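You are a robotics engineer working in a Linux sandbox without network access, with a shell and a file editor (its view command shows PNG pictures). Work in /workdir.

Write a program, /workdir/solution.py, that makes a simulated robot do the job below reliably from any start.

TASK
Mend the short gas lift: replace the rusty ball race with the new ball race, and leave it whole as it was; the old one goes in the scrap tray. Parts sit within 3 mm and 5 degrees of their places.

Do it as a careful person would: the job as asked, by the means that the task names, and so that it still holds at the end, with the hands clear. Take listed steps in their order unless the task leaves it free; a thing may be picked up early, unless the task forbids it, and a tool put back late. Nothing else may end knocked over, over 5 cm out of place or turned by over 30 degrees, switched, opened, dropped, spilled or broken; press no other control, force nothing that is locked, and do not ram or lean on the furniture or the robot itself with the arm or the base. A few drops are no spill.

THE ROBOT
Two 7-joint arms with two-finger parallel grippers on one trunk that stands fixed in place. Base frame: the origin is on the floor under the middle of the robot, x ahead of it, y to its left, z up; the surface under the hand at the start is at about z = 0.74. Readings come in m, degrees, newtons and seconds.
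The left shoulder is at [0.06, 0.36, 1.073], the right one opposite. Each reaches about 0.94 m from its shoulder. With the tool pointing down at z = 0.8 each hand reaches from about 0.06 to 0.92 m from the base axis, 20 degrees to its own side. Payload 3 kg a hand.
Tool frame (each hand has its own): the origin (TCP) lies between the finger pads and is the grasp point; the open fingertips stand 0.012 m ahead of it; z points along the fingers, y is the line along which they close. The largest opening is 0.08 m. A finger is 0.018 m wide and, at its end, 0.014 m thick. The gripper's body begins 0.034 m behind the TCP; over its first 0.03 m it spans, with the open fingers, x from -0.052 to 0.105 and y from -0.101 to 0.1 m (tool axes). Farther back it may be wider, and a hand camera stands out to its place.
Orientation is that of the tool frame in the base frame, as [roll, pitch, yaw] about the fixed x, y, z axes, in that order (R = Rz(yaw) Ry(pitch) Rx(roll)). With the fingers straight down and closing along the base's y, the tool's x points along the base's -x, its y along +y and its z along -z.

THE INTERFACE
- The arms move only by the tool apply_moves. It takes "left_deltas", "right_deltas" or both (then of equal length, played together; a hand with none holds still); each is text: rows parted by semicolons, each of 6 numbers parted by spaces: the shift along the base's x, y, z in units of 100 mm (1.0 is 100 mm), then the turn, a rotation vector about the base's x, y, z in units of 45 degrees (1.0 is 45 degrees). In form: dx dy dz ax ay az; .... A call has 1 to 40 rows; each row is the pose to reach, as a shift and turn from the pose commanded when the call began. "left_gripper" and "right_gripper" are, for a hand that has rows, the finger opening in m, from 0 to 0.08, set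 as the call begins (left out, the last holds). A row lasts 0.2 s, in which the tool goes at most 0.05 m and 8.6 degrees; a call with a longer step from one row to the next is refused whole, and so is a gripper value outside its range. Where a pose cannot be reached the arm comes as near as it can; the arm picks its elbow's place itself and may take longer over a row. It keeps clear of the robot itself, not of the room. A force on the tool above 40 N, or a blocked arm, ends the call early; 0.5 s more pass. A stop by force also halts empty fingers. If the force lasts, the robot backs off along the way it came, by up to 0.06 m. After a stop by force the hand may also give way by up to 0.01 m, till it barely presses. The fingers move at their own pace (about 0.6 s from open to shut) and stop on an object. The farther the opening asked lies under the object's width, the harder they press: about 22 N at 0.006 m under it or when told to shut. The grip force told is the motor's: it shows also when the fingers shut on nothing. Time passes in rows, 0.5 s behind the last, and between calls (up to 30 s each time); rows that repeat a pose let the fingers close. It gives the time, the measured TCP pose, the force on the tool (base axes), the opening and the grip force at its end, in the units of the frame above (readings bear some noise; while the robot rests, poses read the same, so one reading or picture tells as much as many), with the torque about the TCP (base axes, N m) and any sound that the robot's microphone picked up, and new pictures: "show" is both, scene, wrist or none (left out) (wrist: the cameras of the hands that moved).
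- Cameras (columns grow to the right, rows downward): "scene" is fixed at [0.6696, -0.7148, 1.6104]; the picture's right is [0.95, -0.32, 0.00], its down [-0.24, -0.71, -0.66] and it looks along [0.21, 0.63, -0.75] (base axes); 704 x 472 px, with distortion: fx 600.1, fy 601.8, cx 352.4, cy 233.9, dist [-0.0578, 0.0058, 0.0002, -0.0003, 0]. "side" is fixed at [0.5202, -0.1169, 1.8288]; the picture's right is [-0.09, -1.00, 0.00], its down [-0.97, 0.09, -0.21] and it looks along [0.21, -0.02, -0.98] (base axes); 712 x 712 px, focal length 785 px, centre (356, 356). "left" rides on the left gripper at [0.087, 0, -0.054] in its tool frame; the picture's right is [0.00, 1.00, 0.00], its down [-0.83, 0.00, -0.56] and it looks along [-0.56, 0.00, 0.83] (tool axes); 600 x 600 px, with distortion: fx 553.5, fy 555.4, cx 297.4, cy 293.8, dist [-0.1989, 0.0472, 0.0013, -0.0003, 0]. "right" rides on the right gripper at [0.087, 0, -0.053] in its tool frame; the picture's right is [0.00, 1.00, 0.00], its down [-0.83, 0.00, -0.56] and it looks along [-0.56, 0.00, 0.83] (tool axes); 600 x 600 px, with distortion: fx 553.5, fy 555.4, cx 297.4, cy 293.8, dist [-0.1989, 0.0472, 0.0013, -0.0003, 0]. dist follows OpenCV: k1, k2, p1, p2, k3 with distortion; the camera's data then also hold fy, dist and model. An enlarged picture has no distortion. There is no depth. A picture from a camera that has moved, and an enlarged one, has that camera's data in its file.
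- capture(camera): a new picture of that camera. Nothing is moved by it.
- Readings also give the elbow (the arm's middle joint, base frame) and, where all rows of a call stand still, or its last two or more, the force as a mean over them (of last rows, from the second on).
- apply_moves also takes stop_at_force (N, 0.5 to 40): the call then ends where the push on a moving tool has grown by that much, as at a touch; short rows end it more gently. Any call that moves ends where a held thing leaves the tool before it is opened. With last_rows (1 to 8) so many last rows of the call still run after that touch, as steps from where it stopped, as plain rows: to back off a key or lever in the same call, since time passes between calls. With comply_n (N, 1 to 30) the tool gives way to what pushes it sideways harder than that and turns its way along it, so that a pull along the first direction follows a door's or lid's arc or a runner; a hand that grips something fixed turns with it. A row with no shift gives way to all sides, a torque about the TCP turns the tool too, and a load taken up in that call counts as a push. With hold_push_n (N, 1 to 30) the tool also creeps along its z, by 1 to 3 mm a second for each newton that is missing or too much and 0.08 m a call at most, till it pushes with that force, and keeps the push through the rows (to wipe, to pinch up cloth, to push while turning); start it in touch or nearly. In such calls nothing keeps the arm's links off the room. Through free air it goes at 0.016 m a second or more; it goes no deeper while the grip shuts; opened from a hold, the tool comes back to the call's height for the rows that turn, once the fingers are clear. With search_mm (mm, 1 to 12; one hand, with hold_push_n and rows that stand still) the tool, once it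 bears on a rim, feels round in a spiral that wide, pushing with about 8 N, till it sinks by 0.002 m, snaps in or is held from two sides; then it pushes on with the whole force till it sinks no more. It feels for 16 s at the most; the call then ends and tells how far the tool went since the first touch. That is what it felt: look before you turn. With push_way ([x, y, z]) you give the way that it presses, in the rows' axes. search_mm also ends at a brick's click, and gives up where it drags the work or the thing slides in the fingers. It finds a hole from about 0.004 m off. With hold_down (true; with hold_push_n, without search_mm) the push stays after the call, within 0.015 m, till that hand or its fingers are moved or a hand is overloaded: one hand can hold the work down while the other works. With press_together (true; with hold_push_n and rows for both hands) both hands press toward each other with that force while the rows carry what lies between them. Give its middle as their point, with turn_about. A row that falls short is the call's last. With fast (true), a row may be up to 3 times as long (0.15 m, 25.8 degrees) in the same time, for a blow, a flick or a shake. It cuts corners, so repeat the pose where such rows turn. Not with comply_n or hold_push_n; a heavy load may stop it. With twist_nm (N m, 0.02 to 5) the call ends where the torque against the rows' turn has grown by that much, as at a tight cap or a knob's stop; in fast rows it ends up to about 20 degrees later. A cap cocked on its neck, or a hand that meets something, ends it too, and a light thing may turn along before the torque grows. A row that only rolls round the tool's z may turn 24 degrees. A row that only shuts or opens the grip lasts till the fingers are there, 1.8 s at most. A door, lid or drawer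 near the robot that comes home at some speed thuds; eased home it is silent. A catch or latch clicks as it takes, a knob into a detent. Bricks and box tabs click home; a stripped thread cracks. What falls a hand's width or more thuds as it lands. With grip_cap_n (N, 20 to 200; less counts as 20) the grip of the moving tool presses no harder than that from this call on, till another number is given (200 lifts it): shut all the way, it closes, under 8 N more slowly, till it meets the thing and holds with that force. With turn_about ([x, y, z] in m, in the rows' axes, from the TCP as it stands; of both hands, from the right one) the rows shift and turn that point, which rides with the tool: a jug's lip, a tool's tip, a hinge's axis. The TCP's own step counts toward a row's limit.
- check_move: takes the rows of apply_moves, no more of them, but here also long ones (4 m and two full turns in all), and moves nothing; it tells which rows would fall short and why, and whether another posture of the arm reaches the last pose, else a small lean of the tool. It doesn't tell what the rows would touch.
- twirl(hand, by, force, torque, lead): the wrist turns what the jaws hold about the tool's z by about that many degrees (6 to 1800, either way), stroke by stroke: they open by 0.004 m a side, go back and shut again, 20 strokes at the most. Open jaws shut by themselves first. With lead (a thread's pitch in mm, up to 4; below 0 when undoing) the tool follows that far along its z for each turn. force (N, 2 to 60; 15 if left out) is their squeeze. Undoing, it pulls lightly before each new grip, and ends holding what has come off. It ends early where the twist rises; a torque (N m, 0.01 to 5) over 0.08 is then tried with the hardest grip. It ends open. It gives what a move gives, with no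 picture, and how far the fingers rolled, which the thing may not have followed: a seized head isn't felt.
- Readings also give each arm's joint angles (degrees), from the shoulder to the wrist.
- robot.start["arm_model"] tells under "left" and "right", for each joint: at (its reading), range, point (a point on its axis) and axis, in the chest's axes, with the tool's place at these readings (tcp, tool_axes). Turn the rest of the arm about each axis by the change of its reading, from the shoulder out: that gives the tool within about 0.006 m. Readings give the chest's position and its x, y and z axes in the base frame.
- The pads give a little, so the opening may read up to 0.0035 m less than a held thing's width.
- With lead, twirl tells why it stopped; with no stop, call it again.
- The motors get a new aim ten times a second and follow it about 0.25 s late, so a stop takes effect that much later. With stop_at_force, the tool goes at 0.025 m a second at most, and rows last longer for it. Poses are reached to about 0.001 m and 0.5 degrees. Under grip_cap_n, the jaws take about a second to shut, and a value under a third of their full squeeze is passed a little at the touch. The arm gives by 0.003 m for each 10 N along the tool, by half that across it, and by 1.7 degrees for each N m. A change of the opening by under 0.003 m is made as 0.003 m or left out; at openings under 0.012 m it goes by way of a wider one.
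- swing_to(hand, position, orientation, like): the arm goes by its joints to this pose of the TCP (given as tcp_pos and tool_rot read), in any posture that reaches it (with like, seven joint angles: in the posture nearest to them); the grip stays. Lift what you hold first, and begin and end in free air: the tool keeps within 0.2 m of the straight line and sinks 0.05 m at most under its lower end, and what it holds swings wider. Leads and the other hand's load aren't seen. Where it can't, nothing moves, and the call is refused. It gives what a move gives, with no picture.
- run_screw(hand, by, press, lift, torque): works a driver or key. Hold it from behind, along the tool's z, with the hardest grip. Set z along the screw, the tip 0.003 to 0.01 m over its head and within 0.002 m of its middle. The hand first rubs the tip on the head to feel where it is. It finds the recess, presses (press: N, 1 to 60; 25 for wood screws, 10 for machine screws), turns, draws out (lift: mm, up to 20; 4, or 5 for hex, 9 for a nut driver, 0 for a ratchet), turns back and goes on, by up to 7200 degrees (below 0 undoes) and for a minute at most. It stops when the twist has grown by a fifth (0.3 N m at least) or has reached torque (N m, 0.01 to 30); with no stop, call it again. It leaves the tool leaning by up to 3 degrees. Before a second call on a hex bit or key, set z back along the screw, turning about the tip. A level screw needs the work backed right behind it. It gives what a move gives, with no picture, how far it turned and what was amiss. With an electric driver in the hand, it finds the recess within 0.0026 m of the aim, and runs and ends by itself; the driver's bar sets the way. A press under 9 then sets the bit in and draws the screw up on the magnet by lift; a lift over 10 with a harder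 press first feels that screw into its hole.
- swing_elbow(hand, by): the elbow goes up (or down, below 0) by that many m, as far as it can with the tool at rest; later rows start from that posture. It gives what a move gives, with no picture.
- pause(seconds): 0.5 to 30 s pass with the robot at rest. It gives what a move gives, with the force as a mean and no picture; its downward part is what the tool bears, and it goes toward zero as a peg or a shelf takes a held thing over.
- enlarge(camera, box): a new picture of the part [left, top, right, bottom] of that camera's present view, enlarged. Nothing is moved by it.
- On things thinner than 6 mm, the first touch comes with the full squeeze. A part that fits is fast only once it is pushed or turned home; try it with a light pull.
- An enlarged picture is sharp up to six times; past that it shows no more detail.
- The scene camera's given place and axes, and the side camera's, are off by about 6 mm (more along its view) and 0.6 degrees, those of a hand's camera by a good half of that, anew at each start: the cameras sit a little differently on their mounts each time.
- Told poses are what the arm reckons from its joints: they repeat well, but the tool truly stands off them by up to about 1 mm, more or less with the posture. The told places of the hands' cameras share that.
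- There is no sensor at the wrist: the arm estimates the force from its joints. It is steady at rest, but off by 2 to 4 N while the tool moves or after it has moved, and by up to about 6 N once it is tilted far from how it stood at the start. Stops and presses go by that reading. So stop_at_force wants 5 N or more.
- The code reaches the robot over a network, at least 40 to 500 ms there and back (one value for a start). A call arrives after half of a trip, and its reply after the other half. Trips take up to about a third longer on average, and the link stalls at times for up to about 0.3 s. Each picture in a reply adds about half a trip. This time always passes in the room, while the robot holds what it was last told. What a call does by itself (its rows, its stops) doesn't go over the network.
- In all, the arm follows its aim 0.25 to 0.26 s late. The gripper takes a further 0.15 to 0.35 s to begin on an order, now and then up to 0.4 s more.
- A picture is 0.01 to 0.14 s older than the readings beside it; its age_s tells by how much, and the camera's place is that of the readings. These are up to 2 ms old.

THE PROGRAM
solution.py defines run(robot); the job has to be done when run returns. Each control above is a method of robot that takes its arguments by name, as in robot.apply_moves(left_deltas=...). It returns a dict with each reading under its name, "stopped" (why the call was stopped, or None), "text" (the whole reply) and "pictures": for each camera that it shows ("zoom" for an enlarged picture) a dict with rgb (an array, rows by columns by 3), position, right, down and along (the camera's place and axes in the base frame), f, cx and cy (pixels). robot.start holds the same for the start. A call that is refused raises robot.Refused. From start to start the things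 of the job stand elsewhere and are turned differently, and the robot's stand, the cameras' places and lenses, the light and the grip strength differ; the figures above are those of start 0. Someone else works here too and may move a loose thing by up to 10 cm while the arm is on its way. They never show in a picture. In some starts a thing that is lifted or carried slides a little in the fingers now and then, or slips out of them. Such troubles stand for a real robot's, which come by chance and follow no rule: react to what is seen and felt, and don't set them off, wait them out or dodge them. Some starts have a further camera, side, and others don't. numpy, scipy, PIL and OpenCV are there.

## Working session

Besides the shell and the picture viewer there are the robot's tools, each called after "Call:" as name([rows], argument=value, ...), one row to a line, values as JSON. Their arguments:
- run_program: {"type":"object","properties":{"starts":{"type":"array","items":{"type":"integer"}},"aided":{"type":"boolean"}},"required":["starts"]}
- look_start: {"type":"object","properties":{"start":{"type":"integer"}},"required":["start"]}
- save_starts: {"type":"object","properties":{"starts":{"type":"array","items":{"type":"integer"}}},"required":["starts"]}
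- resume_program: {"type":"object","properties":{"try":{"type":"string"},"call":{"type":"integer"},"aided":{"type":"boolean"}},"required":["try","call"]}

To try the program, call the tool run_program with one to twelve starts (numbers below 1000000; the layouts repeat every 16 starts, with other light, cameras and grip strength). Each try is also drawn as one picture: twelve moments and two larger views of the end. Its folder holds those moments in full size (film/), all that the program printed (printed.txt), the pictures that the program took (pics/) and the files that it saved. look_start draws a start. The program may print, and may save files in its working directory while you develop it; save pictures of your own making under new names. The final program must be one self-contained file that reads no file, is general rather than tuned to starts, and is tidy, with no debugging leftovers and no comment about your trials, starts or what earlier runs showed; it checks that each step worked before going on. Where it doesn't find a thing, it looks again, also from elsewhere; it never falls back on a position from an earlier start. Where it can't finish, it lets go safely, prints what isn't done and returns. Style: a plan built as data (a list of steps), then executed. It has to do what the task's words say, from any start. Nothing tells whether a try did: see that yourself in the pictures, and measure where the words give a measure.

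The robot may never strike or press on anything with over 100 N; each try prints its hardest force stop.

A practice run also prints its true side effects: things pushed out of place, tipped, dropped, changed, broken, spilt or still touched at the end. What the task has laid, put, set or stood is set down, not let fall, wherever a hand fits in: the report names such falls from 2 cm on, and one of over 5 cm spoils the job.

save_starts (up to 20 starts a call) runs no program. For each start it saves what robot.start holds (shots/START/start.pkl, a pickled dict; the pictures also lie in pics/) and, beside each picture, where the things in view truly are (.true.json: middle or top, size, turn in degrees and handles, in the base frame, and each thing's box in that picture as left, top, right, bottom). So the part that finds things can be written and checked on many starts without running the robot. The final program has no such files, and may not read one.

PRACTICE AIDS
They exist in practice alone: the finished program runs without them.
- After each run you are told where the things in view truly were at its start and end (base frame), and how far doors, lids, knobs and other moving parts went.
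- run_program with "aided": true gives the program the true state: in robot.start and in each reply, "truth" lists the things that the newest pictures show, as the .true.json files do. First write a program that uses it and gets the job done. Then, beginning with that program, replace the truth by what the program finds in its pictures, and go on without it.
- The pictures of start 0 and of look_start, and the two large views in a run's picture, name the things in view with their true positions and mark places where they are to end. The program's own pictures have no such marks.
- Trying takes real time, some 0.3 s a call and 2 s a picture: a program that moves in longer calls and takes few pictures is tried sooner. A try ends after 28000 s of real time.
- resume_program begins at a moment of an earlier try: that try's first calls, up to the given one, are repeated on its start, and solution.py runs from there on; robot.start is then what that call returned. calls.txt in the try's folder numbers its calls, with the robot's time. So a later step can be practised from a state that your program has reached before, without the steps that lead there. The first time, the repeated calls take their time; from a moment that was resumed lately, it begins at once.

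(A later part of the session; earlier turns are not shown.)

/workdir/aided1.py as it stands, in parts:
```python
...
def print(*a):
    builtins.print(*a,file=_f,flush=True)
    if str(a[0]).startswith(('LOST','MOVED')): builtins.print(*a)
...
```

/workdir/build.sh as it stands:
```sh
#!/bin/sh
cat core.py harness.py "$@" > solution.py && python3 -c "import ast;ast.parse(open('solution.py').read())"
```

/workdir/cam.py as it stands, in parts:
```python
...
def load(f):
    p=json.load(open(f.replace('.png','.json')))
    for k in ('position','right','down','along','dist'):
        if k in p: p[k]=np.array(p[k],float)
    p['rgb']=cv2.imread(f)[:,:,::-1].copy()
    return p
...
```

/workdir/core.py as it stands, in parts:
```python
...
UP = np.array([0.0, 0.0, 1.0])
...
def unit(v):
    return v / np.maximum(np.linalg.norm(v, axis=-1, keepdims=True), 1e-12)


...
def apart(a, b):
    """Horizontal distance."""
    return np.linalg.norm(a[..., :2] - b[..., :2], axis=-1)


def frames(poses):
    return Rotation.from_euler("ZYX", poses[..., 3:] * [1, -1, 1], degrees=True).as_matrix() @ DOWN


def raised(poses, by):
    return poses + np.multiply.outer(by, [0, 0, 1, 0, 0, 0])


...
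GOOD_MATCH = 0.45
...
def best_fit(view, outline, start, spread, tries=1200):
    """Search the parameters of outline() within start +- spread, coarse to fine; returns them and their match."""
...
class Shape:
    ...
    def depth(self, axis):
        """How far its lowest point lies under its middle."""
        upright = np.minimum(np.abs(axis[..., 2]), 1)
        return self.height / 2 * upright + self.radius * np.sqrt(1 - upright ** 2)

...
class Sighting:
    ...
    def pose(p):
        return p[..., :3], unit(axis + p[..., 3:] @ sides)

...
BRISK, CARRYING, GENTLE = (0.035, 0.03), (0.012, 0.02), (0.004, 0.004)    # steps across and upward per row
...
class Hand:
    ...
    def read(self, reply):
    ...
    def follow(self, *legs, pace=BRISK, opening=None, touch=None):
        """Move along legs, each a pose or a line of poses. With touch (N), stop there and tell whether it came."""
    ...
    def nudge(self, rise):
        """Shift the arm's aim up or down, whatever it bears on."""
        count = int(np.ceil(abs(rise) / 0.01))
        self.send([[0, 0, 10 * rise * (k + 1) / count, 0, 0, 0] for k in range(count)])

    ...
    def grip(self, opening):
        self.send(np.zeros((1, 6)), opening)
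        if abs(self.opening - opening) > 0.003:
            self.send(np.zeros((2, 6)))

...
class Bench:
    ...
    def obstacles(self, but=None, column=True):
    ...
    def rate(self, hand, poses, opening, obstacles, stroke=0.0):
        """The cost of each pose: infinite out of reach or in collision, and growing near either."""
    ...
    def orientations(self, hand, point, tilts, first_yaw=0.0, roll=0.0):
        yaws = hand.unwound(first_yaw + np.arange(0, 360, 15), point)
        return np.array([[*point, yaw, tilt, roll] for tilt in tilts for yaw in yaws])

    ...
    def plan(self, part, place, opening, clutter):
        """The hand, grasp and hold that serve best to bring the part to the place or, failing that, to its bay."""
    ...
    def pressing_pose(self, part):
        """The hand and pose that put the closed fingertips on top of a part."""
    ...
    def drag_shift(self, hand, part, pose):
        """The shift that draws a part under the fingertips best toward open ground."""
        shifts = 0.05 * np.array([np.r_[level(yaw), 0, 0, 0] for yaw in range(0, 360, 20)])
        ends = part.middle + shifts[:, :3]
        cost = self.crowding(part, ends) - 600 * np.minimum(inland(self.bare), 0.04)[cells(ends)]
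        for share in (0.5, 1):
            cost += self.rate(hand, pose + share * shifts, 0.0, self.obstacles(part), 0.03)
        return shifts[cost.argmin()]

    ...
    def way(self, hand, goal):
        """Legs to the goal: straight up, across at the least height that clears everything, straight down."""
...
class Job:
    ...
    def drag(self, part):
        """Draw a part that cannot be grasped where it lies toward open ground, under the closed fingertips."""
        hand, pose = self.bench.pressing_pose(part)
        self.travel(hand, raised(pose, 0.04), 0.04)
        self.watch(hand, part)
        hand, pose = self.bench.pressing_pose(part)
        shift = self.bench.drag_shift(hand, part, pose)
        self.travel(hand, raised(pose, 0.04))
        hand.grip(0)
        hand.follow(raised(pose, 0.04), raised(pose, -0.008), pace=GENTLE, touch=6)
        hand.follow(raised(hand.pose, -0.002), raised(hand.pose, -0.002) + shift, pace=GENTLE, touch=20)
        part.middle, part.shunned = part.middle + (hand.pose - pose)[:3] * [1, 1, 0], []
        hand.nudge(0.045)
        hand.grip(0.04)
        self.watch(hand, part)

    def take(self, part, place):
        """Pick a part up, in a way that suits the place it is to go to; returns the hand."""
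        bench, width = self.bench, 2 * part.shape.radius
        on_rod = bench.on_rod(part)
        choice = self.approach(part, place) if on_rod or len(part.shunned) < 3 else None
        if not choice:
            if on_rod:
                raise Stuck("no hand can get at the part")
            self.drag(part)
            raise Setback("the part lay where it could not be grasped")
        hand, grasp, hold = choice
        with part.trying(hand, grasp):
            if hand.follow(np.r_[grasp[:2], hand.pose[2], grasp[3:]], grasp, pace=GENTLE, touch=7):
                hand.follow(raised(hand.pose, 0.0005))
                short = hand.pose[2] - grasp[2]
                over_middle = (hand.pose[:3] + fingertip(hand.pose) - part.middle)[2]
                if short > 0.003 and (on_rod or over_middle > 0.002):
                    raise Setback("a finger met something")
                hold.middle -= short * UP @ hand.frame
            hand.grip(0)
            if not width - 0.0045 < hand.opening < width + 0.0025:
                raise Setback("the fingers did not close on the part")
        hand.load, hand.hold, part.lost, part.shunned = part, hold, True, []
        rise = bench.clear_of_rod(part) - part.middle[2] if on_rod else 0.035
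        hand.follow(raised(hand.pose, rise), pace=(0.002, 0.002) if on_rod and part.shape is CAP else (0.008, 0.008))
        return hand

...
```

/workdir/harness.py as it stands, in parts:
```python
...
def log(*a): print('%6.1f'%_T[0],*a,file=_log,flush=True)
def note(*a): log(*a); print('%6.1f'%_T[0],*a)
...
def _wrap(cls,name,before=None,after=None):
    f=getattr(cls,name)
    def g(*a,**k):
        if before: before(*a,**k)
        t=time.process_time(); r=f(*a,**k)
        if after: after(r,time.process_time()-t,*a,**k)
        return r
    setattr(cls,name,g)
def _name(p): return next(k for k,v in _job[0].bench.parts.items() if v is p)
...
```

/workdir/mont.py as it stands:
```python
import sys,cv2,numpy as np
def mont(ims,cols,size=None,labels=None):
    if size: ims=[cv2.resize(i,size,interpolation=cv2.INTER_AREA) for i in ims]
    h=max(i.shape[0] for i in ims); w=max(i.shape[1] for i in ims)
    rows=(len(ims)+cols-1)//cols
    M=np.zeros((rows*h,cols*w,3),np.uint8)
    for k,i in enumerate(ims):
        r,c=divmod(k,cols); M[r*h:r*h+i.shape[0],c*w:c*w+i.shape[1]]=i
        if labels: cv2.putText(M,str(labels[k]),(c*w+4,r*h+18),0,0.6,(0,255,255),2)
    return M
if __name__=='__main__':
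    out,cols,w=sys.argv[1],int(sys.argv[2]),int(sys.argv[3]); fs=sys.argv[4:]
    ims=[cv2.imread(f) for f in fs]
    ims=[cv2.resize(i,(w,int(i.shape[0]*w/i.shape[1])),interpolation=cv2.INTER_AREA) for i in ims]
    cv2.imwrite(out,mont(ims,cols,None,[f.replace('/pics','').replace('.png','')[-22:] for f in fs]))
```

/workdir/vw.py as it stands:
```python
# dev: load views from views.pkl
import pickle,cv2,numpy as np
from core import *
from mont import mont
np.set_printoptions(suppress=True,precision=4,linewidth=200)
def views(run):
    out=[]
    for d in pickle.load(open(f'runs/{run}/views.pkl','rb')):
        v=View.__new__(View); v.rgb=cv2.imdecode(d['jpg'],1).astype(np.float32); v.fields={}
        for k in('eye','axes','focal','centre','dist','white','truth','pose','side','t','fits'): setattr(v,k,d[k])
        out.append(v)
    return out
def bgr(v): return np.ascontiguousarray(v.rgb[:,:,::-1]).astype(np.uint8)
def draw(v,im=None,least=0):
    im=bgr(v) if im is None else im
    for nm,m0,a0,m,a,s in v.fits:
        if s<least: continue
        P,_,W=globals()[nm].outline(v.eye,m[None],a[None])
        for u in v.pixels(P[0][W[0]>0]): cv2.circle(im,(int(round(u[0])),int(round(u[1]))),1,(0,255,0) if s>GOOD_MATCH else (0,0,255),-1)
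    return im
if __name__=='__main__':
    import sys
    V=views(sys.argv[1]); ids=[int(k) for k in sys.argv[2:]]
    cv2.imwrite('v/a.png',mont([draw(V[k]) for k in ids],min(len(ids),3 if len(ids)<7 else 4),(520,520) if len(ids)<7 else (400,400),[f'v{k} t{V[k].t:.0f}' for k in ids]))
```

```bash
cd /workdir && python3 - <<'E'
s=open('core.py').read()
def rep(a,b,n=1):
    global s
    assert s.count(a)==n,(s.count(a),a)
    s=s.replace(a,b)
rep("over_middle > 0.002","over_middle > 0.0012")
rep("hand.follow(raised(hand.pose, -0.002), raised(hand.pose, -0.002) + shift, pace=GENTLE, touch=20)",
    "pressed = raised(hand.pose, -0.003)\n        hand.follow(pressed, pressed + shift, pace=GENTLE, touch=20)")
rep('''        """The shift that draws a part under the fingertips best toward open ground."""''','''        """The shift that draws a part under the fingertips best toward open ground, without rolling it."""''')
rep('''        for share in (0.5, 1):
''','''        cost -= 60 * (unit(shifts[:, :3]) @ part.axis) ** 2
        for share in (0.5, 1):
''')
open('core.py','w').write(s)
E
cat > t14.py <<'E'
# offline: constrained in-hand fit vs old fit vs truth
from vw import *
import sys,glob,time
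from multiprocessing import Pool
def fit_held(view,shape,origin,frame,hold,stages):
    def moved(p):
        turns=Rotation.from_euler("yx",p[...,3:],degrees=True).as_matrix()
        return turns@hold.middle+p[...,:3],turns@hold.axis
    def outline(p):
        m,a=moved(p); return shape.outline(view.eye,m@frame.T+origin,a@frame.T)
    least,best=GOOD_MATCH,hold; ms=[]
    for swing,rock in stages:
        found,match=best_fit(view,outline,np.zeros(5),[.005,.005,.005,swing,rock]); ms.append(round(match,2))
        if match>least: best,least=Sighting(*moved(found),match),match+.03
    return best,ms
def one(run):
    out=[]
    L=open(f'runs/{run}/log.txt').read().splitlines()
    held=set(); on=False; w=0
    for l in L:
        if ' PUT ' in l: on=True
        if on and (' g 0.03' in l or ' g 0.06' in l or 'SETBACK' in l): on=False
        if on and 'fit v' in l: held.add(int(l.split('fit v')[1].split()[0]))
    V=views(run)
    for k in sorted(held):
        v=V[k]; fits=[f for f in v.fits if f[0]!='ROD_TIP']
        if not fits: continue
        nm,m0,a0,m,a,s=fits[0]; F=frames(v.pose); o=v.pose[:3]
        old=next((f for f in fits if f[5]>GOOD_MATCH),None); om,oa=(old[3],old[4]) if old else (m0,a0)
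        h,ms=fit_held(v,globals()[nm],o,F,Sighting((m0-o)@F,a0@F,0),((0,0),(17,10),(75,10)))
        nm_,na=o+F@h.middle,F@h.axis
        c=[t for t in v.truth if 'centre' in t and t['name']!='scrap tray']
        t=min(c,key=lambda t:np.linalg.norm(np.array(t['centre'])-m0)) if c else None
        if t is None or np.linalg.norm(np.array(t['centre'])-m0)>.03: tc,tt=np.full(3,np.nan),np.nan
        else: tc,tt=np.array(t['centre']),t.get('tilt',np.nan)
        ang=lambda a:np.degrees(np.arccos(min(1,abs(a[2]))))
        out.append((run,k,nm,np.linalg.norm(om-tc)*1e3,np.linalg.norm(nm_-tc)*1e3,tt,ang(oa),ang(na),s,ms,np.linalg.norm(om-nm_)*1e3))
    return out
if __name__=='__main__':
    runs=[r.split('/')[1] for p in sys.argv[1:] for r in sorted(glob.glob('runs/'+p))]
    R=sum(Pool(8).map(one,runs),[])
    for r in R:
        if r[-1]>1.0 or abs(r[6]-r[7])>3 or r[4]>2.5: print(r[0],r[1],r[2],'err old %.1f new %.1f tilt true %s old %.0f new %.0f m %.2f'%r[3:9],r[9],'diff %.1f'%r[-1])
    e=np.array([r[3:5] for r in R]); print(len(R),np.nanmean(e,0),np.nanmedian(e,0))
E
nproc; time python3 t14.py '010_*' '011_*'
```

```text
2
Still running in the background as job /tmp/bash_jobs.1000/28fd3da270a5 (pid 3806).
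```

```bash
cat /tmp/bash_jobs.1000/28fd3da270a5/stdout /tmp/bash_jobs.1000/28fd3da270a5/stderr; ps aux | grep t14 | head; free -m
```

```text
2
agent     4113  0.0  0.0   4320  2700 ?        S    05:40   0:00 grep t14
               total        used        free      shared  buff/cache   available
Mem:            3984        2859        1217          13          63        1125
Swap:              0           0           0
```

```bash
kill -- -$(cat /tmp/bash_jobs.1000/28fd3da270a5/pid); cd /workdir && python3 - <<'E'
s=open('vw.py').read()
s=s.replace('''def views(run):
    out=[]
    for d in pickle.load(open(f'runs/{run}/views.pkl','rb')):
        v=''','''def views(run,only=None):
    out=[]
    for n,d in enumerate(pickle.load(open(f'runs/{run}/views.pkl','rb'))):
        if only is not None and n not in only: out.append(None); continue
        v=''').replace("V=views(sys.argv[1]); ids=[int(k) for k in sys.argv[2:]]","ids=[int(k) for k in sys.argv[2:]]; V=views(sys.argv[1],ids)")
open('vw.py','w').write(s)
s=open('t14.py').read()
s=s.replace("V=views(run)","V=views(run,held)").replace("v=V[k]; fits","v=V[k]; V[k]=None; fits").replace("Pool(8)","Pool(2)")
open('t14.py','w').write(s)
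E
export OMP_NUM_THREADS=1 OPENBLAS_NUM_THREADS=1; time timeout 560 python3 t14.py '010_start[25679]' '011_start1[01][2-6]'
```

```text
011_start102 20 CAP err old 1.3 new 2.5 tilt true 113 old 73 new 84 m 0.62 [0.62, 0.67, 0.66] diff 1.2
011_start106 24 TUBE err old 14.4 new 14.4 tilt true 90 old 90 new 90 m 0.39 [0.28, 0.35, 0.36] diff 0.0
011_start106 25 TUBE err old 13.3 new 13.3 tilt true 12 old 5 new 5 m 0.39 [0.32, 0.38, 0.4] diff 0.0
011_start106 26 TUBE err old 13.1 new 13.1 tilt true 12 old 5 new 5 m 0.33 [0.33, 0.39, 0.41] diff 0.0
011_start106 27 TUBE err old 13.3 new 13.3 tilt true 12 old 4 new 4 m 0.38 [0.32, 0.37, 0.4] diff 0.0
011_start113 41 WASHER err old 5.4 new 7.7 tilt true 18 old 9 new 9 m 0.58 [0.54, 0.58, 0.58] diff 3.2
011_start113 42 WASHER err old 0.7 new 3.8 tilt true 24 old 24 new 17 m 0.57 [0.26, 0.45, 0.47] diff 3.9
207 [1.2903 1.3292] [0.9935 1.0018]
real	1m9.639s
user	1m54.032s
sys	0m0.984s
```

```bash
cd /workdir && cat > fuzz.py <<'E'

# ================= dev only: deliberate drops to exercise recovery =================
import os
_n=int(os.getcwd().split('start')[-1]); _rng=np.random.default_rng(_n)
# (part, place, mode, offset from the lift, tilt, height of the lowest point)
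_kinds={0:[('cap','bay','at',(.13,.02),60,.03),('upper washer','bay','at',(.10,-.099),0,.015),('tube','rod','at',(.10,.10),50,.02)],
        1:[('top washer','bay','at',(.03,.0),10,.03),('tube','bay','at',(.12,-.03),50,.02),('cap','rod','at',(.04,.10),70,.06)],
        2:[('top washer','bay','at',(.058,-.02),0,.02),('rusty race','tray','at',(.10,-.15),20,.04),('cap','rod','at',(.035,.02),50,.05)],
        3:[('cap','bay','flip',(.03,.12),75,.05),('tube','rod','at',(.02,.11),45,.02),('top washer','rod','at',(.12,-.232),0,.015)],
        4:[('tube','bay','at',(.15,-.05),50,.02),('new race','rod','at',(.0,-.03),15,.03),('top washer','rod','over')],
        5:[('cap','bay','at',(.17,-.04),70,.04),('upper washer','bay','near'),('new race','rod','at',(.098,-.135),0,.03)]}
_todo=list(_kinds[_n%6])
_putplace=[None]
_wrap(Job,'put',before=lambda j,h,pl:_putplace.__setitem__(0,pl))
_travel=Job.travel
def _drop_travel(j,hand,goal,opening=None):
    t=next((t for t in _todo if hand.load and t[0]==_name(hand.load) and t[1]==_putplace[0]),None)
    if not t: return _travel(j,hand,goal,opening)
    _todo.remove(t); mode=t[2]; b=j.bench; part=hand.load
    if len(t)>3:
        spot=b.lift+[*t[3],0]+_rng.normal(size=3)*[.002,.002,0]
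        for tilt in (t[4],t[4]-10,t[4]-20,t[4]+20,t[4]+35):
            poses=b.orientations(hand,spot,[tilt,-tilt]); T=frames(poses)
            poses[:,:3]+=(part.shape.depth(T@hand.hold.axis)+t[5])[:,None]*UP-T@hand.hold.middle
            c=b.rate(hand,poses,2*part.shape.radius+.012,b.obstacles(part),.04)+_rng.uniform(0,6,len(poses))
            if np.isfinite(c.min()): break
        else: note('NO DROP POSE',t); return _travel(j,hand,goal,opening)
        at=poses[c.argmin()]; _travel(j,hand,at)
    else:
        _,line,_=b.way(hand,goal); d=apart(line,b.lift)
        want={'over':_rng.uniform(0,.008),'near':_rng.uniform(.015,.04),'high':_rng.uniform(.04,.06)}[mode]
        k=np.abs(d-want).argmin(); at=line[k].copy()
        at[:2]=b.lift[:2]+unit(line[d.argmax(),:2]-b.lift[:2])*want; at[2]=max(at[2],line[d.argmin(),2])
        hand.follow(line[0],line[:k+1] if k else line[0],at,pace=CARRYING)
        at[4]+=_rng.uniform(-6,6); at[5]+=_rng.uniform(-4,4); hand.follow(at)
    note('DROP',t,(at[:3]-b.lift).round(3),at[3:].round())
    hand.load=None; hand.grip(2*part.shape.radius+0.014); hand.nudge(0.06); hand.load=part; hand.grip(0)
Job.travel=_drop_travel
E
./build.sh fuzz.py && python3 t13.py 010_start2 2>&1 | tail -6
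```

```text
Traceback (most recent call last):
  File "/workdir/t13.py", line 31, in <module>
    h,g,hold=b.plan(p,'rod',2*p.shape.radius+(.018 if p.neck else .011),[])
    ^^^^^^^^
TypeError: cannot unpack non-iterable NoneType object
```

```bash
cd /workdir && python3 - <<'E'
s=open('t13.py').read()
s=s.replace("""                h,g,hold=b.plan(p,'rod',2*p.shape.radius+(.018 if p.neck else .011),[])
""","""                ch=b.plan(p,'rod',2*p.shape.radius+(.018 if p.neck else .011),[])
                if not ch:
                    h,q=b.pressing_pose(p); sh=b.drag_shift(h,p,q); cnt['drag']=cnt.get('drag',0)+1
                    cv2.circle(im,px(p.middle),3,(255,255,255),-1); cv2.line(im,px(p.middle),px(p.middle+sh[:3]),(255,255,255),1); continue
                h,g,hold=ch
""")
open('t13.py','w').write(s)
E
python3 t13.py 010_start2 2>&1 | tail -6
```

```text
010_start2 tube lie {'rod': 38, 'lie': 2, 'up': 1, 'drag': 2} 17s
010_start2 cap lie {'lie': 8, 'rod': 31, 'X': 3, 'drag': 10} 14s
010_start2 cap down {'lie': 47, 'drag': 4, 'X': 2, 'down': 1} 43s
010_start2 upper washer lie {'rod': 38, 'drag': 11, 'X': 2} 19s
010_start2 upper washer up {'rod': 45, 'drag': 1, 'X': 3} 18s
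```

Call:
run_program(starts=[114,115,116,117,118,119,120,121,122,123,124,125], aided=true)

```text
start 114: the program ran to its end; ended at 555 s after 217 calls; force stops 2, the hardest at 55 N; side effects: gl washer1 on the floor; picture: runs/012_start114/film.png
truly, at the start (base frame, m): ball race middle [0.874, -0.194, 0.752], turned -25.0 degrees; outer tube middle [0.665, -0.025, 0.852], turned -90.0 degrees; thrust washer middle [0.665, -0.025, 0.908], turned -90.0 degrees; retaining cap middle [0.665, -0.025, 0.92], turned -90.0 degrees; scrap tray top [0.725, 0.175, 0.744], turned -90.0 degrees; scrap tray middle [0.725, 0.175, 0.753], turned -90.0 degrees
truly, at the end (base frame, m): 
 slipped out of the fingers
  74.0 found cap [0.7548 0.0216 0.7477] [ 0.69 -0.72  0.08] 4s
 191.2 DROP ('upper washer', 'bay', 'at', (0.1, -0.099), 0, 0.015) [ 0.095 -0.101  0.03 ] [30. 10.  0.]
 195.8 SETBACK the part slipped out of the fingers
 203.9 found upper washer [ 0.7092 -0.021   0.7583] [-0.3   0.95  0.01] 3s
 203.9 DRAG upper washer [ 0.7092 -0.021   0.7583] [-0.3   0.95  0.01]
 216.6 SETBACK the part is not where it was
 234.2 found upper washer [ 0.7131 -0.0193  0.751 ] [-0.3   0.95  0.01] 3s
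 234.2 DRAG upper washer [ 0.7131 -0.0193  0.751 ] [-0.3   0.95  0.01]
 246.8 SETBACK the part is not where it was
 263.5 found upper washer [ 0.7097 -0.0207  0.758 ] [-0.3   0.95  0.01] 3s
 263.5 DRAG upper washer [ 0.7097 -0.0207  0.758 ] [-0.3   0.95  0.01]
 290.3 SETBACK the arm did not get where it was sent
 292.9 DRAG upper washer [ 0.7177 -0.0366  0.7644] [-1.    0.    0.02]
 320.8 SETBACK the part is not where it was
 338.6 found upper washer [ 0.7102 -0.0202  0.7567] [-0.31  0.95  0.01] 3s
 338.6 DRAG upper washer [ 0.7102 -0.0202  0.7567] [-0.31  0.95  0.01]
 368.0 SETBACK the part is not where it was
 385.3 found upper washer [ 0.8132 -0.0247  0.7586] [ 0.24 -0.97  0.  ] 5s
 385.3 DRAG upper washer [ 0.8132 -0.0247  0.7586] [ 0.24 -0.97  0.  ]
 401.4 SETBACK the arm did not get where it was sent
 403.9 DRAG upper washer [ 0.8132 -0.0247  0.7586] [ 0.24 -0.97  0.  ]
 406.7 SETBACK the arm did not get where it was sent
 410.2 DRAG upper washer [ 0.8132 -0.0247  0.7586] [ 0.24 -0.97  0.  ]
 413.1 SETBACK the part is not where it was
 431.6 found upper washer [0.6968 0.0017 0.7537] [ 0.46 -0.89  0.01] 3s
 431.6 DRAG upper washer [0.6968 0.0017 0.7537] [ 0.46 -0.89  0.01]
 444.9 SETBACK the part is not where it was
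 473.5 found upper washer [0.6972 0.0021 0.7532] [ 0.46 -0.89  0.01] 11s
 473.5 DRAG upper washer [0.6972 0.0021 0.7532] [ 0.46 -0.89  0.01]
 486.6 SETBACK the part is not where it was
 516.3 found upper washer [ 0.7155 -0.0186  0.7509] [-0.31  0.95  0.01] 11s
 516.3 DRAG upper washer [ 0.7155 -0.0186  0.7509] [-0.31  0.95  0.01]
 545.4 SETBACK the part is not where it was
 545.4 STUCK the part is not where it was
Could not take the upper washer off: the part is not where it was.
Not done: take the upper washer off; put the rusty race in the scrap tray; fit the new race; fit the upper washer; fit the outer tube; fit the top washer; set the cap on the rod; press the cap home; see that the rusty race is still in the tray
 555.0 end cpu 105

start 115: the program ran to its end; ended at 506 s after 238 calls; force stops 0; side effects: none; picture: runs/012_start115/film.png
truly, at the start (base frame, m): ball race middle [0.844, -0.091, 0.752], turned 151.0 degrees; outer tube middle [0.665, 0.075, 0.852], turned -90.0 degrees; thrust washer middle [0.665, 0.075, 0.908], turned -90.0 degrees; retaining cap middle [0.665, 0.075, 0.92], turned -90.0 degrees; scrap tray top [0.795, 0.104, 0.744], turned -19.0 degrees
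truly, at the end (base frame, m): ball race middle [0.665, 0.075, 0.89], turned 153.0 degrees; outer tube middle [0.665, 0.075, 0.852], turned -98.0 degrees; thrust washer middle [0.665, 0.075, 0.908], turned -90.0 degrees; retaining cap middle [0.665, 0.075, 0.92], turned 177.0 degrees; rusty ball race middle [0.794, 0.105, 0.748], turned 7.0 degrees; scrap tray top [0.796, 0.105, 0.744], turned -18.0 degrees
  75.4 NO DROP POSE ('top washer', 'bay', 'at', (0.03, 0.0), 10, 0.03)
 115.8 DROP ('tube', 'bay', 'at', (0.12, -0.03), 50, 0.02) [0.127 0.001 0.102] [ 75. -50.   0.]
 120.0 SETBACK the part slipped out of the fingers
 129.8 found tube [0.7764 0.043  0.7801] [-0.06  0.93  0.35] 6s
 368.7 DROP ('cap', 'rod', 'at', (0.04, 0.1), 70, 0.06) [0.033 0.104 0.074] [165. -70.   0.]
 372.9 SETBACK the part slipped out of the fingers
 389.9 found cap [0.6114 0.2442 0.7491] [ 0.  0. -1.] 5s
 501.7 found rusty race [0.7952 0.1076 0.7479] [0. 0. 1.] 1s
The gas lift is whole again with the new race; the rusty one is in the scrap tray.
 505.8 end cpu 47

start 116: the program ran to its end; ended at 461 s after 237 calls; force stops 0; side effects: none; picture: runs/012_start116/film.png
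truly, at the start (base frame, m): ball race middle [0.705, -0.14, 0.752], turned 168.0 degrees; outer tube middle [0.665, -0.025, 0.852], turned -90.0 degrees; thrust washer middle [0.665, -0.025, 0.908], turned -90.0 degrees; retaining cap middle [0.665, -0.025, 0.92], turned -90.0 degrees; scrap tray top [0.725, 0.175, 0.744], turned -90.0 degrees
truly, at the end (base frame, m): ball race middle [0.665, -0.025, 0.89], turned 98.0 degrees; outer tube middle [0.665, -0.025, 0.852], turned -75.0 degrees; thrust washer middle [0.665, -0.025, 0.908], turned -120.0 degrees; retaining cap middle [0.665, -0.025, 0.92], turned -90.0 degrees; rusty ball race middle [0.725, 0.159, 0.748], turned 159.0 degrees; scrap tray top [0.725, 0.175, 0.744], turned -90.0 degrees
  81.6 NO DROP POSE ('top washer', 'bay', 'at', (0.058, -0.02), 0, 0.02)
 136.3 SETBACK the part is not where it was
 142.1 found upper washer [ 0.6648 -0.024   0.8982] [0. 0. 1.] 2s
 147.1 SETBACK the part is not where it was
 152.9 found upper washer [ 0.6648 -0.024   0.8983] [0. 0. 1.] 2s
 157.9 SETBACK the part is not where it was
 164.0 found upper washer [ 0.6649 -0.024   0.8982] [0. 0. 1.] 2s
 168.8 SETBACK the part is not where it was
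 174.7 found upper washer [ 0.6646 -0.0242  0.8979] [0. 0. 1.] 2s
 228.5 DROP ('rusty race', 'tray', 'at', (0.1, -0.15), 20, 0.04) [ 0.09  -0.15   0.059] [-180.  -55.    0.]
 232.9 SETBACK the part slipped out of the fingers
 249.8 found rusty race [ 0.8287 -0.1772  0.7518] [0. 0. 1.] 1s
 420.8 NO DROP POSE ('cap', 'rod', 'at', (0.035, 0.02), 50, 0.05)
 457.2 found rusty race [0.7275 0.1587 0.7486] [0. 0. 1.] 1s
The gas lift is whole again with the new race; the rusty one is in the scrap tray.
 460.9 end cpu 46

start 117: the program ran to its end; ended at 549 s after 228 calls; force stops 0; side effects: none; picture: runs/012_start117/film.png
truly, at the start (base frame, m): ball race middle [0.812, -0.085, 0.752], turned -35.0 degrees; outer tube middle [0.665, 0.075, 0.852], turned -90.0 degrees; thrust washer middle [0.665, 0.075, 0.908], turned -90.0 degrees; retaining cap middle [0.665, 0.075, 0.92], turned -90.0 degrees; scrap tray top [0.725, 0.275, 0.744], turned -90.0 degrees; scrap tray middle [0.725, 0.275, 0.753], turned -90.0 degrees
truly, at the end (base frame, m): ball race middle [0.665, 0.075, 0.89], turned -36.0 degrees; outer tube middle [0.665, 0.075, 0.852], turned -129.0 degrees; thrust washer middle [0.665, 0.074, 0.908], turned -92.0 degrees; retaining cap middle [0.665, 0.075, 0.92], turned 72.0 degrees; rusty ball race middle [0.724, 0.278, 0.748], turned -93.0 degrees; scrap tray top [0.727, 0.281, 0.744], turned -92.0 degrees
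  77.2 DROP ('cap', 'bay', 'flip', (0.03, 0.12), 75, 0.05) [0.024 0.124 0.064] [165. -75.   0.]
  82.4 SETBACK the part slipped out of the fingers
 100.4 found cap [0.623  0.2164 0.7461] [0. 0. 1.] 5s
 358.1 DROP ('tube', 'rod', 'at', (0.02, 0.11), 45, 0.02) [0.028 0.143 0.107] [ 75. -45.   0.]
 363.6 SETBACK the part slipped out of the fingers
 374.7 found tube [0.6895 0.2062 0.78  ] [0.29 0.87 0.39] 6s
 442.8 DROP ('top washer', 'rod', 'at', (0.12, -0.232), 0, 0.015) [ 0.121 -0.23   0.029] [-0.  0.  0.]
 447.9 SETBACK the part slipped out of the fingers
 457.3 found top washer [ 0.7847 -0.1549  0.751 ] [0. 0. 1.] 1s
 544.1 found rusty race [0.7247 0.2786 0.7475] [0. 0. 1.] 1s
The gas lift is whole again with the new race; the rusty one is in the scrap tray.
 548.4 end cpu 43

start 118: the program ran to its end; ended at 1297 s after 807 calls; force stops 1, the hardest at 40 N; side effects: none; picture: runs/012_start118/film.png
truly, at the start (base frame, m): ball race middle [0.764, -0.176, 0.752], turned -168.0 degrees; outer tube middle [0.665, -0.025, 0.852], turned -90.0 degrees; thrust washer middle [0.665, -0.025, 0.908], turned -90.0 degrees; retaining cap middle [0.665, -0.025, 0.92], turned -90.0 degrees; scrap tray top [0.725, 0.175, 0.744], turned -90.0 degrees
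truly, at the end (base frame, m): 
 122.8 DROP ('tube', 'bay', 'at', (0.15, -0.05), 50, 0.02) [ 0.142 -0.022  0.11 ] [-75.  50.   0.]
 127.9 SETBACK the part slipped out of the fingers
 142.9 found tube [ 0.8094 -0.0343  0.7642] [ 0.23 -0.97 -0.01] 6s
 284.8 DROP ('new race', 'rod', 'at', (0.0, -0.03), 15, 0.03) [-0.004 -0.041  0.048] [75. 35.  0.]
 289.1 SETBACK the part slipped out of the fingers
 324.9 found new race [ 0.6546 -0.0597  0.7587] [0.02 0.33 0.94] 8s
 353.2 SETBACK a finger met something
 499.3 SETBACK the part would not go down
 570.3 SETBACK the part would not go down
 641.0 SETBACK the part would not go down
 711.3 SETBACK the part would not go down
 782.5 SETBACK the part would not go down
 853.0 SETBACK the part would not go down
 924.3 SETBACK the part would not go down
 995.8 SETBACK the part would not go down
1067.5 SETBACK the part would not go down
1138.9 SETBACK the part would not go down
1210.3 SETBACK the part would not go down
1280.3 SETBACK the part would not go down
1280.3 STUCK the part would not go down
Could not fit the outer tube: the part would not go down.
Not done: fit the outer tube; fit the top washer; set the cap on the rod; press the cap home; see that the rusty race is still in the tray
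1297.1 end cpu 84

start 119: the program ran to its end; ended at 404 s after 223 calls; force stops 1, the hardest at 40 N; side effects: none; picture: runs/012_start119/film.png
truly, at the start (base frame, m): ball race middle [0.726, -0.222, 0.752], turned 147.0 degrees; outer tube middle [0.665, -0.075, 0.852], turned -90.0 degrees; thrust washer middle [0.665, -0.075, 0.908], turned -90.0 degrees; retaining cap middle [0.665, -0.075, 0.92], turned -90.0 degrees; scrap tray top [0.725, 0.125, 0.744], turned -90.0 degrees; scrap tray middle [0.725, 0.125, 0.753], turned -90.0 degrees
truly, at the end (base frame, m): ball race middle [0.665, -0.075, 0.89], turned 171.0 degrees; outer tube middle [0.665, -0.075, 0.852], turned -66.0 degrees; thrust washer middle [0.665, -0.075, 0.908], turned -81.0 degrees; retaining cap middle [0.665, -0.075, 0.92], turned -120.0 degrees; rusty ball race middle [0.724, 0.124, 0.748], turned -90.0 degrees; scrap tray top [0.725, 0.125, 0.744], turned -90.0 degrees
  47.0 NO DROP POSE ('cap', 'bay', 'at', (0.17, -0.04), 70, 0.04)
 126.7 DROP ('upper washer', 'bay', 'near') [ 0.006 -0.018  0.219] [30.  5. -1.]
 131.1 SETBACK the part slipped out of the fingers
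 136.6 found upper washer [ 0.8314 -0.1114  0.7507] [-0.04 -1.    0.  ] 6s
 136.6 DRAG upper washer [ 0.8314 -0.1114  0.7507] [-0.04 -1.    0.  ]
 149.1 SETBACK the arm did not get where it was sent
 151.6 DRAG upper washer [ 0.8314 -0.1114  0.7507] [-0.04 -1.    0.  ]
 154.5 SETBACK the part is not where it was
 167.7 found upper washer [ 0.7548 -0.2215  0.7548] [-0.14 -0.17  0.98] 1s
 244.0 DROP ('new race', 'rod', 'at', (0.098, -0.135), 0, 0.03) [ 0.096 -0.139  0.044] [30.  0.  0.]
 248.3 SETBACK the part slipped out of the fingers
 256.0 found new race [ 0.7439 -0.2302  0.7524] [0. 0. 1.] 1s
 400.4 found rusty race [0.7238 0.1227 0.7464] [0. 0. 1.] 1s
The gas lift is whole again with the new race; the rusty one is in the scrap tray.
 404.1 end cpu 41

start 120: the program ran to its end; ended at 623 s after 278 calls; force stops 0; side effects: none; picture: runs/012_start120/film.png
truly, at the start (base frame, m): ball race middle [0.833, -0.07, 0.752], turned 105.0 degrees; outer tube middle [0.715, 0.075, 0.852], turned -90.0 degrees; thrust washer middle [0.715, 0.075, 0.908], turned -90.0 degrees; retaining cap middle [0.715, 0.075, 0.92], turned -90.0 degrees; scrap tray top [0.775, 0.275, 0.744], turned -90.0 degrees
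truly, at the end (base frame, m): ball race middle [0.715, 0.075, 0.89], turned 104.0 degrees; outer tube middle [0.715, 0.075, 0.852], turned 151.0 degrees; thrust washer middle [0.715, 0.075, 0.908], turned -90.0 degrees; retaining cap middle [0.715, 0.075, 0.92], turned -60.0 degrees; rusty ball race middle [0.771, 0.284, 0.748], turned -83.0 degrees; scrap tray top [0.771, 0.287, 0.744], turned -90.0 degrees
  50.5 NO DROP POSE ('cap', 'bay', 'at', (0.13, 0.02), 60, 0.03)
 131.8 SETBACK the part is not where it was
 142.8 found upper washer [0.7141 0.076  0.8971] [0. 0. 1.] 2s
 152.9 SETBACK the part is not where it was
 163.9 found upper washer [0.7145 0.076  0.8969] [0. 0. 1.] 2s
 187.8 DROP ('upper washer', 'bay', 'at', (0.1, -0.099), 0, 0.015) [ 0.099 -0.102  0.033] [45. 20.  0.]
 192.2 SETBACK the part slipped out of the fingers
 201.1 found upper washer [ 0.8155 -0.021   0.7485] [-0.01  0.38  0.92] 3s
 212.0 SETBACK the part is not where it was
 218.1 found rusty race [0.7144 0.0759 0.8893] [0. 0. 1.] 2s
 224.0 SETBACK the part is not where it was
 230.2 found rusty race [0.7144 0.0761 0.8897] [0. 0. 1.] 2s
 235.8 SETBACK the part is not where it was
 242.1 found rusty race [0.7145 0.0759 0.8896] [0. 0. 1.] 2s
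 247.5 SETBACK the part is not where it was
 253.6 found rusty race [0.7145 0.0761 0.8889] [0. 0. 1.] 2s
 334.5 SETBACK the fingers did not close on the part
 395.3 DROP ('tube', 'rod', 'at', (0.1, 0.1), 50, 0.02) [0.08  0.128 0.101] [120. -50.   0.]
 400.4 SETBACK the part slipped out of the fingers
 411.3 found tube [0.7569 0.1557 0.7623] [-0.83  0.55 -0.  ] 7s
 430.3 SETBACK the fingers did not close on the part
 444.4 SETBACK the part is not where it was
 461.9 found tube [0.7814 0.1468 0.7622] [-1.  0.  0.] 6s
 495.3 SETBACK the arm did not get where it was sent
 505.5 SETBACK the arm did not get where it was sent
 522.3 SETBACK the part is not where it was
 536.2 found tube [0.715  0.0761 0.8501] [0. 0. 1.] 3s
 618.7 found rusty race [0.7685 0.2851 0.7477] [0. 0. 1.] 1s
The gas lift is whole again with the new race; the rusty one is in the scrap tray.
 622.9 end cpu 87

start 121: the program ran to its end; ended at 577 s after 173 calls; force stops 0; side effects: none; picture: runs/012_start121/film.png
truly, at the start (base frame, m): ball race middle [0.865, -0.133, 0.752], turned -21.0 degrees; outer tube middle [0.665, 0.025, 0.852], turned -90.0 degrees; thrust washer middle [0.665, 0.025, 0.908], turned -90.0 degrees; retaining cap middle [0.665, 0.025, 0.92], turned -90.0 degrees; scrap tray top [0.725, 0.225, 0.744], turned -90.0 degrees; scrap tray middle [0.725, 0.225, 0.753], turned -90.0 degrees
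truly, at the end (base frame, m): rubber buffer middle [0.665, 0.025, 0.867], turned -90.0 degrees; thrust washer middle [0.665, 0.025, 0.882], turned -90.0 degrees; ball race middle [0.865, -0.133, 0.752], turned -21.0 degrees; thrust washer middle [0.665, 0.025, 0.897], turned -90.0 degrees; outer tube middle [0.797, 0.052, 0.793], turned -38.0 degrees; thrust washer middle [0.64, 0.14, 0.743], turned -120.0 degrees; retaining cap middle [0.688, -0.26, 0.747], turned -107.0 degrees; rusty ball race middle [0.665, 0.025, 0.89], turned -90.0 degrees; scrap tray top [0.725, 0.225, 0.744], turned -90.0 degrees
  87.5 NO DROP POSE ('top washer', 'bay', 'at', (0.03, 0.0), 10, 0.03)
 123.1 DROP ('tube', 'bay', 'at', (0.12, -0.03), 50, 0.02) [ 0.119 -0.001  0.111] [-90.  50.   0.]
 128.0 SETBACK the part slipped out of the fingers
 143.4 found tube [0.7841 0.0378 0.7624] [ 0.01 -1.    0.03] 5s
 208.8 SETBACK the part is not where it was
 225.7 found tube [0.7994 0.0506 0.7915] [ 0.  0. -1.] 7s
 241.6 SETBACK the part is not where it was
 261.1 found tube [0.8009 0.051  0.7912] [-0.01 -0.   -1.  ] 6s
 277.0 SETBACK the part is not where it was
 297.2 found tube [0.8005 0.0513 0.7915] [-0.01 -0.   -1.  ] 6s
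 312.8 SETBACK the part is not where it was
 332.6 found tube [0.8007 0.0512 0.7918] [-0. -0. -1.] 6s
 347.9 SETBACK the part is not where it was
 367.7 found tube [0.8022 0.0512 0.791 ] [ 0.02 -0.01 -1.  ] 7s
 383.9 SETBACK the part is not where it was
 404.0 found tube [0.8022 0.0509 0.7901] [-0.01 -0.   -1.  ] 6s
 419.2 SETBACK the part is not where it was
 439.6 found tube [0.8006 0.0513 0.7917] [-0.01 -0.   -1.  ] 7s
 455.6 SETBACK the part is not where it was
 475.1 found tube [0.8022 0.051  0.7906] [-0.01  0.   -1.  ] 6s
 490.6 SETBACK the part is not where it was
 511.1 found tube [0.8022 0.0511 0.7903] [-0.01  0.   -1.  ] 7s
 526.8 SETBACK the part is not where it was
 546.7 found tube [0.8005 0.0513 0.7914] [-0.01 -0.   -1.  ] 7s
 563.0 SETBACK the part is not where it was
 563.0 STUCK the part is not where it was
Could not take the outer tube off: the part is not where it was.
Not done: take the outer tube off; take the upper washer off; put the rusty race in the scrap tray; fit the new race; fit the upper washer; fit the outer tube; fit the top washer; set the cap on the rod; press the cap home; see that the rusty race is still in the tray
 577.1 end cpu 201

start 122: the program ran to its end; ended at 467 s after 213 calls; force stops 0; side effects: none; picture: runs/012_start122/film.png
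truly, at the start (base frame, m): ball race middle [0.747, -0.281, 0.752], turned 67.0 degrees; outer tube middle [0.665, -0.125, 0.852], turned -90.0 degrees; thrust washer middle [0.665, -0.125, 0.908], turned -90.0 degrees; retaining cap middle [0.665, -0.125, 0.92], turned -90.0 degrees; scrap tray top [0.725, 0.075, 0.744], turned -90.0 degrees; scrap tray middle [0.725, 0.075, 0.753], turned -90.0 degrees
truly, at the end (base frame, m): ball race middle [0.665, -0.125, 0.89], turned 68.0 degrees; outer tube middle [0.664, -0.125, 0.852], turned -90.0 degrees; thrust washer middle [0.665, -0.125, 0.908], turned 97.0 degrees; retaining cap middle [0.665, -0.125, 0.92], turned -44.0 degrees; rusty ball race middle [0.723, 0.075, 0.748], turned -90.0 degrees; scrap tray top [0.725, 0.075, 0.744], turned -90.0 degrees
  92.4 DROP ('top washer', 'bay', 'at', (0.058, -0.02), 0, 0.02) [ 0.056 -0.024  0.038] [120.  20.   0.]
  97.3 SETBACK the part slipped out of the fingers
 121.2 found top washer [ 0.7412 -0.1502  0.7434] [0. 0. 1.] 9s
 248.2 NO DROP POSE ('rusty race', 'tray', 'at', (0.1, -0.15), 20, 0.04)
 307.7 SETBACK the part is not where it was
 314.2 found new race [ 0.6652 -0.1263  0.8912] [0. 0. 1.] 2s
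 424.4 NO DROP POSE ('cap', 'rod', 'at', (0.035, 0.02), 50, 0.05)
 462.2 found rusty race [0.7236 0.0769 0.7466] [0. 0. 1.] 1s
The gas lift is whole again with the new race; the rusty one is in the scrap tray.
 467.1 end cpu 44

start 123: the program ran to its end; ended at 1177 s after 726 calls; force stops 0; side effects: none; picture: runs/012_start123/film.png
truly, at the start (base frame, m): ball race middle [0.822, -0.276, 0.755], turned -70.0 degrees; outer tube middle [0.665, -0.075, 0.852], turned -90.0 degrees; thrust washer middle [0.665, -0.075, 0.908], turned -90.0 degrees; retaining cap middle [0.665, -0.075, 0.92], turned -90.0 degrees; scrap tray top [0.725, 0.125, 0.744], turned -90.0 degrees
truly, at the end (base frame, m): 
  59.4 DROP ('cap', 'bay', 'flip', (0.03, 0.12), 75, 0.05) [0.021 0.121 0.065] [-195.  -75.    0.]
  63.5 SETBACK the part slipped out of the fingers
  78.3 found cap [0.6106 0.0568 0.7489] [ 0.91 -0.41  0.09] 4s
 278.3 DROP ('tube', 'rod', 'at', (0.02, 0.11), 45, 0.02) [-0.001  0.132  0.106] [135. -45.   0.]
 282.9 SETBACK the part slipped out of the fingers
 297.6 found tube [0.6242 0.0452 0.7643] [ 0.68 -0.73  0.  ] 6s
 404.4 SETBACK the part would not go down
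 478.2 SETBACK the part would not go down
 551.0 SETBACK the part would not go down
 623.5 SETBACK the part would not go down
 696.6 SETBACK the part would not go down
 770.3 SETBACK the part would not go down
 845.5 SETBACK the part would not go down
 919.0 SETBACK the part would not go down
 990.6 SETBACK the part would not go down
1065.4 SETBACK the part would not go down
1139.0 SETBACK the part would not go down
1139.0 STUCK the part would not go down
Could not fit the outer tube: the part would not go down.
Not done: fit the outer tube; fit the top washer; set the cap on the rod; press the cap home; see that the rusty race is still in the tray
1162.3 SETBACK the part is not where it was
1176.5 end cpu 213

start 124: the program ran to its end; ended at 534 s after 213 calls; force stops 0; side effects: gl washer3 on the floor; picture: runs/012_start124/film.png
truly, at the start (base frame, m): ball race middle [0.856, -0.182, 0.752], turned 88.0 degrees; outer tube middle [0.665, -0.025, 0.852], turned -90.0 degrees; thrust washer middle [0.665, -0.025, 0.908], turned -90.0 degrees; retaining cap middle [0.665, -0.025, 0.92], turned -90.0 degrees; scrap tray top [0.725, 0.175, 0.744], turned -90.0 degrees
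truly, at the end (base frame, m): ball race middle [0.665, -0.025, 0.89], turned 86.0 degrees; outer tube middle [0.665, -0.025, 0.852], turned -14.0 degrees; thrust washer middle [-0.511, 0.865, 0.003], turned -110.0 degrees; retaining cap middle [0.688, -0.324, 0.747], turned -90.0 degrees; scrap tray top [0.725, 0.175, 0.744], turned -90.0 degrees
 144.0 DROP ('tube', 'bay', 'at', (0.15, -0.05), 50, 0.02) [ 0.131 -0.083  0.096] [240. -50.   0.]
 149.5 SETBACK the part slipped out of the fingers
 168.9 found tube [ 0.8072 -0.0919  0.7658] [-0.55 -0.83  0.08] 6s
 306.8 NO DROP POSE ('new race', 'rod', 'at', (0.0, -0.03), 15, 0.03)
 407.7 DROP ('top washer', 'rod', 'over') [-0.001  0.006  0.218] [60.  2.  3.]
 412.9 SETBACK the part slipped out of the fingers
 512.2 found top washer [ 1.0615 -0.2657  0.7637] [-0.13 -0.97  0.2 ] 46s
 512.2 DRAG top washer [ 1.0615 -0.2657  0.7637] [-0.13 -0.97  0.2 ]
 512.2 STUCK no hand can get at the part
Could not fit the top washer: no hand can get at the part.
Not done: fit the top washer; set the cap on the rod; press the cap home; see that the rusty race is still in the tray
 533.2 end cpu 78

start 125: the program ran to its end; ended at 204 s after 92 calls; force stops 1, the hardest at 40 N; side effects: none; picture: runs/012_start125/film.png
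truly, at the start (base frame, m): ball race middle [0.752, -0.096, 0.752], turned -84.0 degrees; outer tube middle [0.665, 0.025, 0.852], turned -90.0 degrees; thrust washer middle [0.665, 0.025, 0.908], turned -90.0 degrees; retaining cap middle [0.665, 0.025, 0.92], turned -90.0 degrees; scrap tray top [0.725, 0.225, 0.744], turned -90.0 degrees
truly, at the end (base frame, m): rubber buffer middle [0.665, 0.025, 0.867], turned -90.0 degrees; thrust washer middle [0.665, 0.025, 0.882], turned -90.0 degrees; ball race middle [0.753, -0.097, 0.752], turned -83.0 degrees; thrust washer middle [0.732, -0.08, 0.761], turned -14.0 degrees; outer tube middle [0.783, 0.061, 0.793], turned -90.0 degrees; thrust washer middle [0.639, 0.141, 0.743], turned -119.0 degrees; retaining cap middle [0.687, -0.276, 0.747], turned -75.0 degrees; rusty ball race middle [0.665, 0.025, 0.89], turned -90.0 degrees; scrap tray top [0.725, 0.225, 0.744], turned -90.0 degrees
  61.5 SETBACK the arm did not get where it was sent
 161.8 DROP ('upper washer', 'bay', 'near') [ 0.009 -0.038  0.219] [ 0. -0.  3.]
 166.5 SETBACK the part slipped out of the fingers
 171.8 found upper washer [0.639  0.1355 0.7498] [0.01 0.02 1.  ] 2s
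 194.6 DRAG upper washer [0.6399 0.1428 0.7435] [ 0.   -0.01  1.  ]
 194.6 STUCK no hand can get at the part
Could not take the upper washer off: no hand can get at the part.
Not done: take the upper washer off; put the rusty race in the scrap tray; fit the new race; fit the upper washer; fit the outer tube; fit the top washer; set the cap on the rod; press the cap home; see that the rusty race is still in the tray
 204.1 end cpu 16
```

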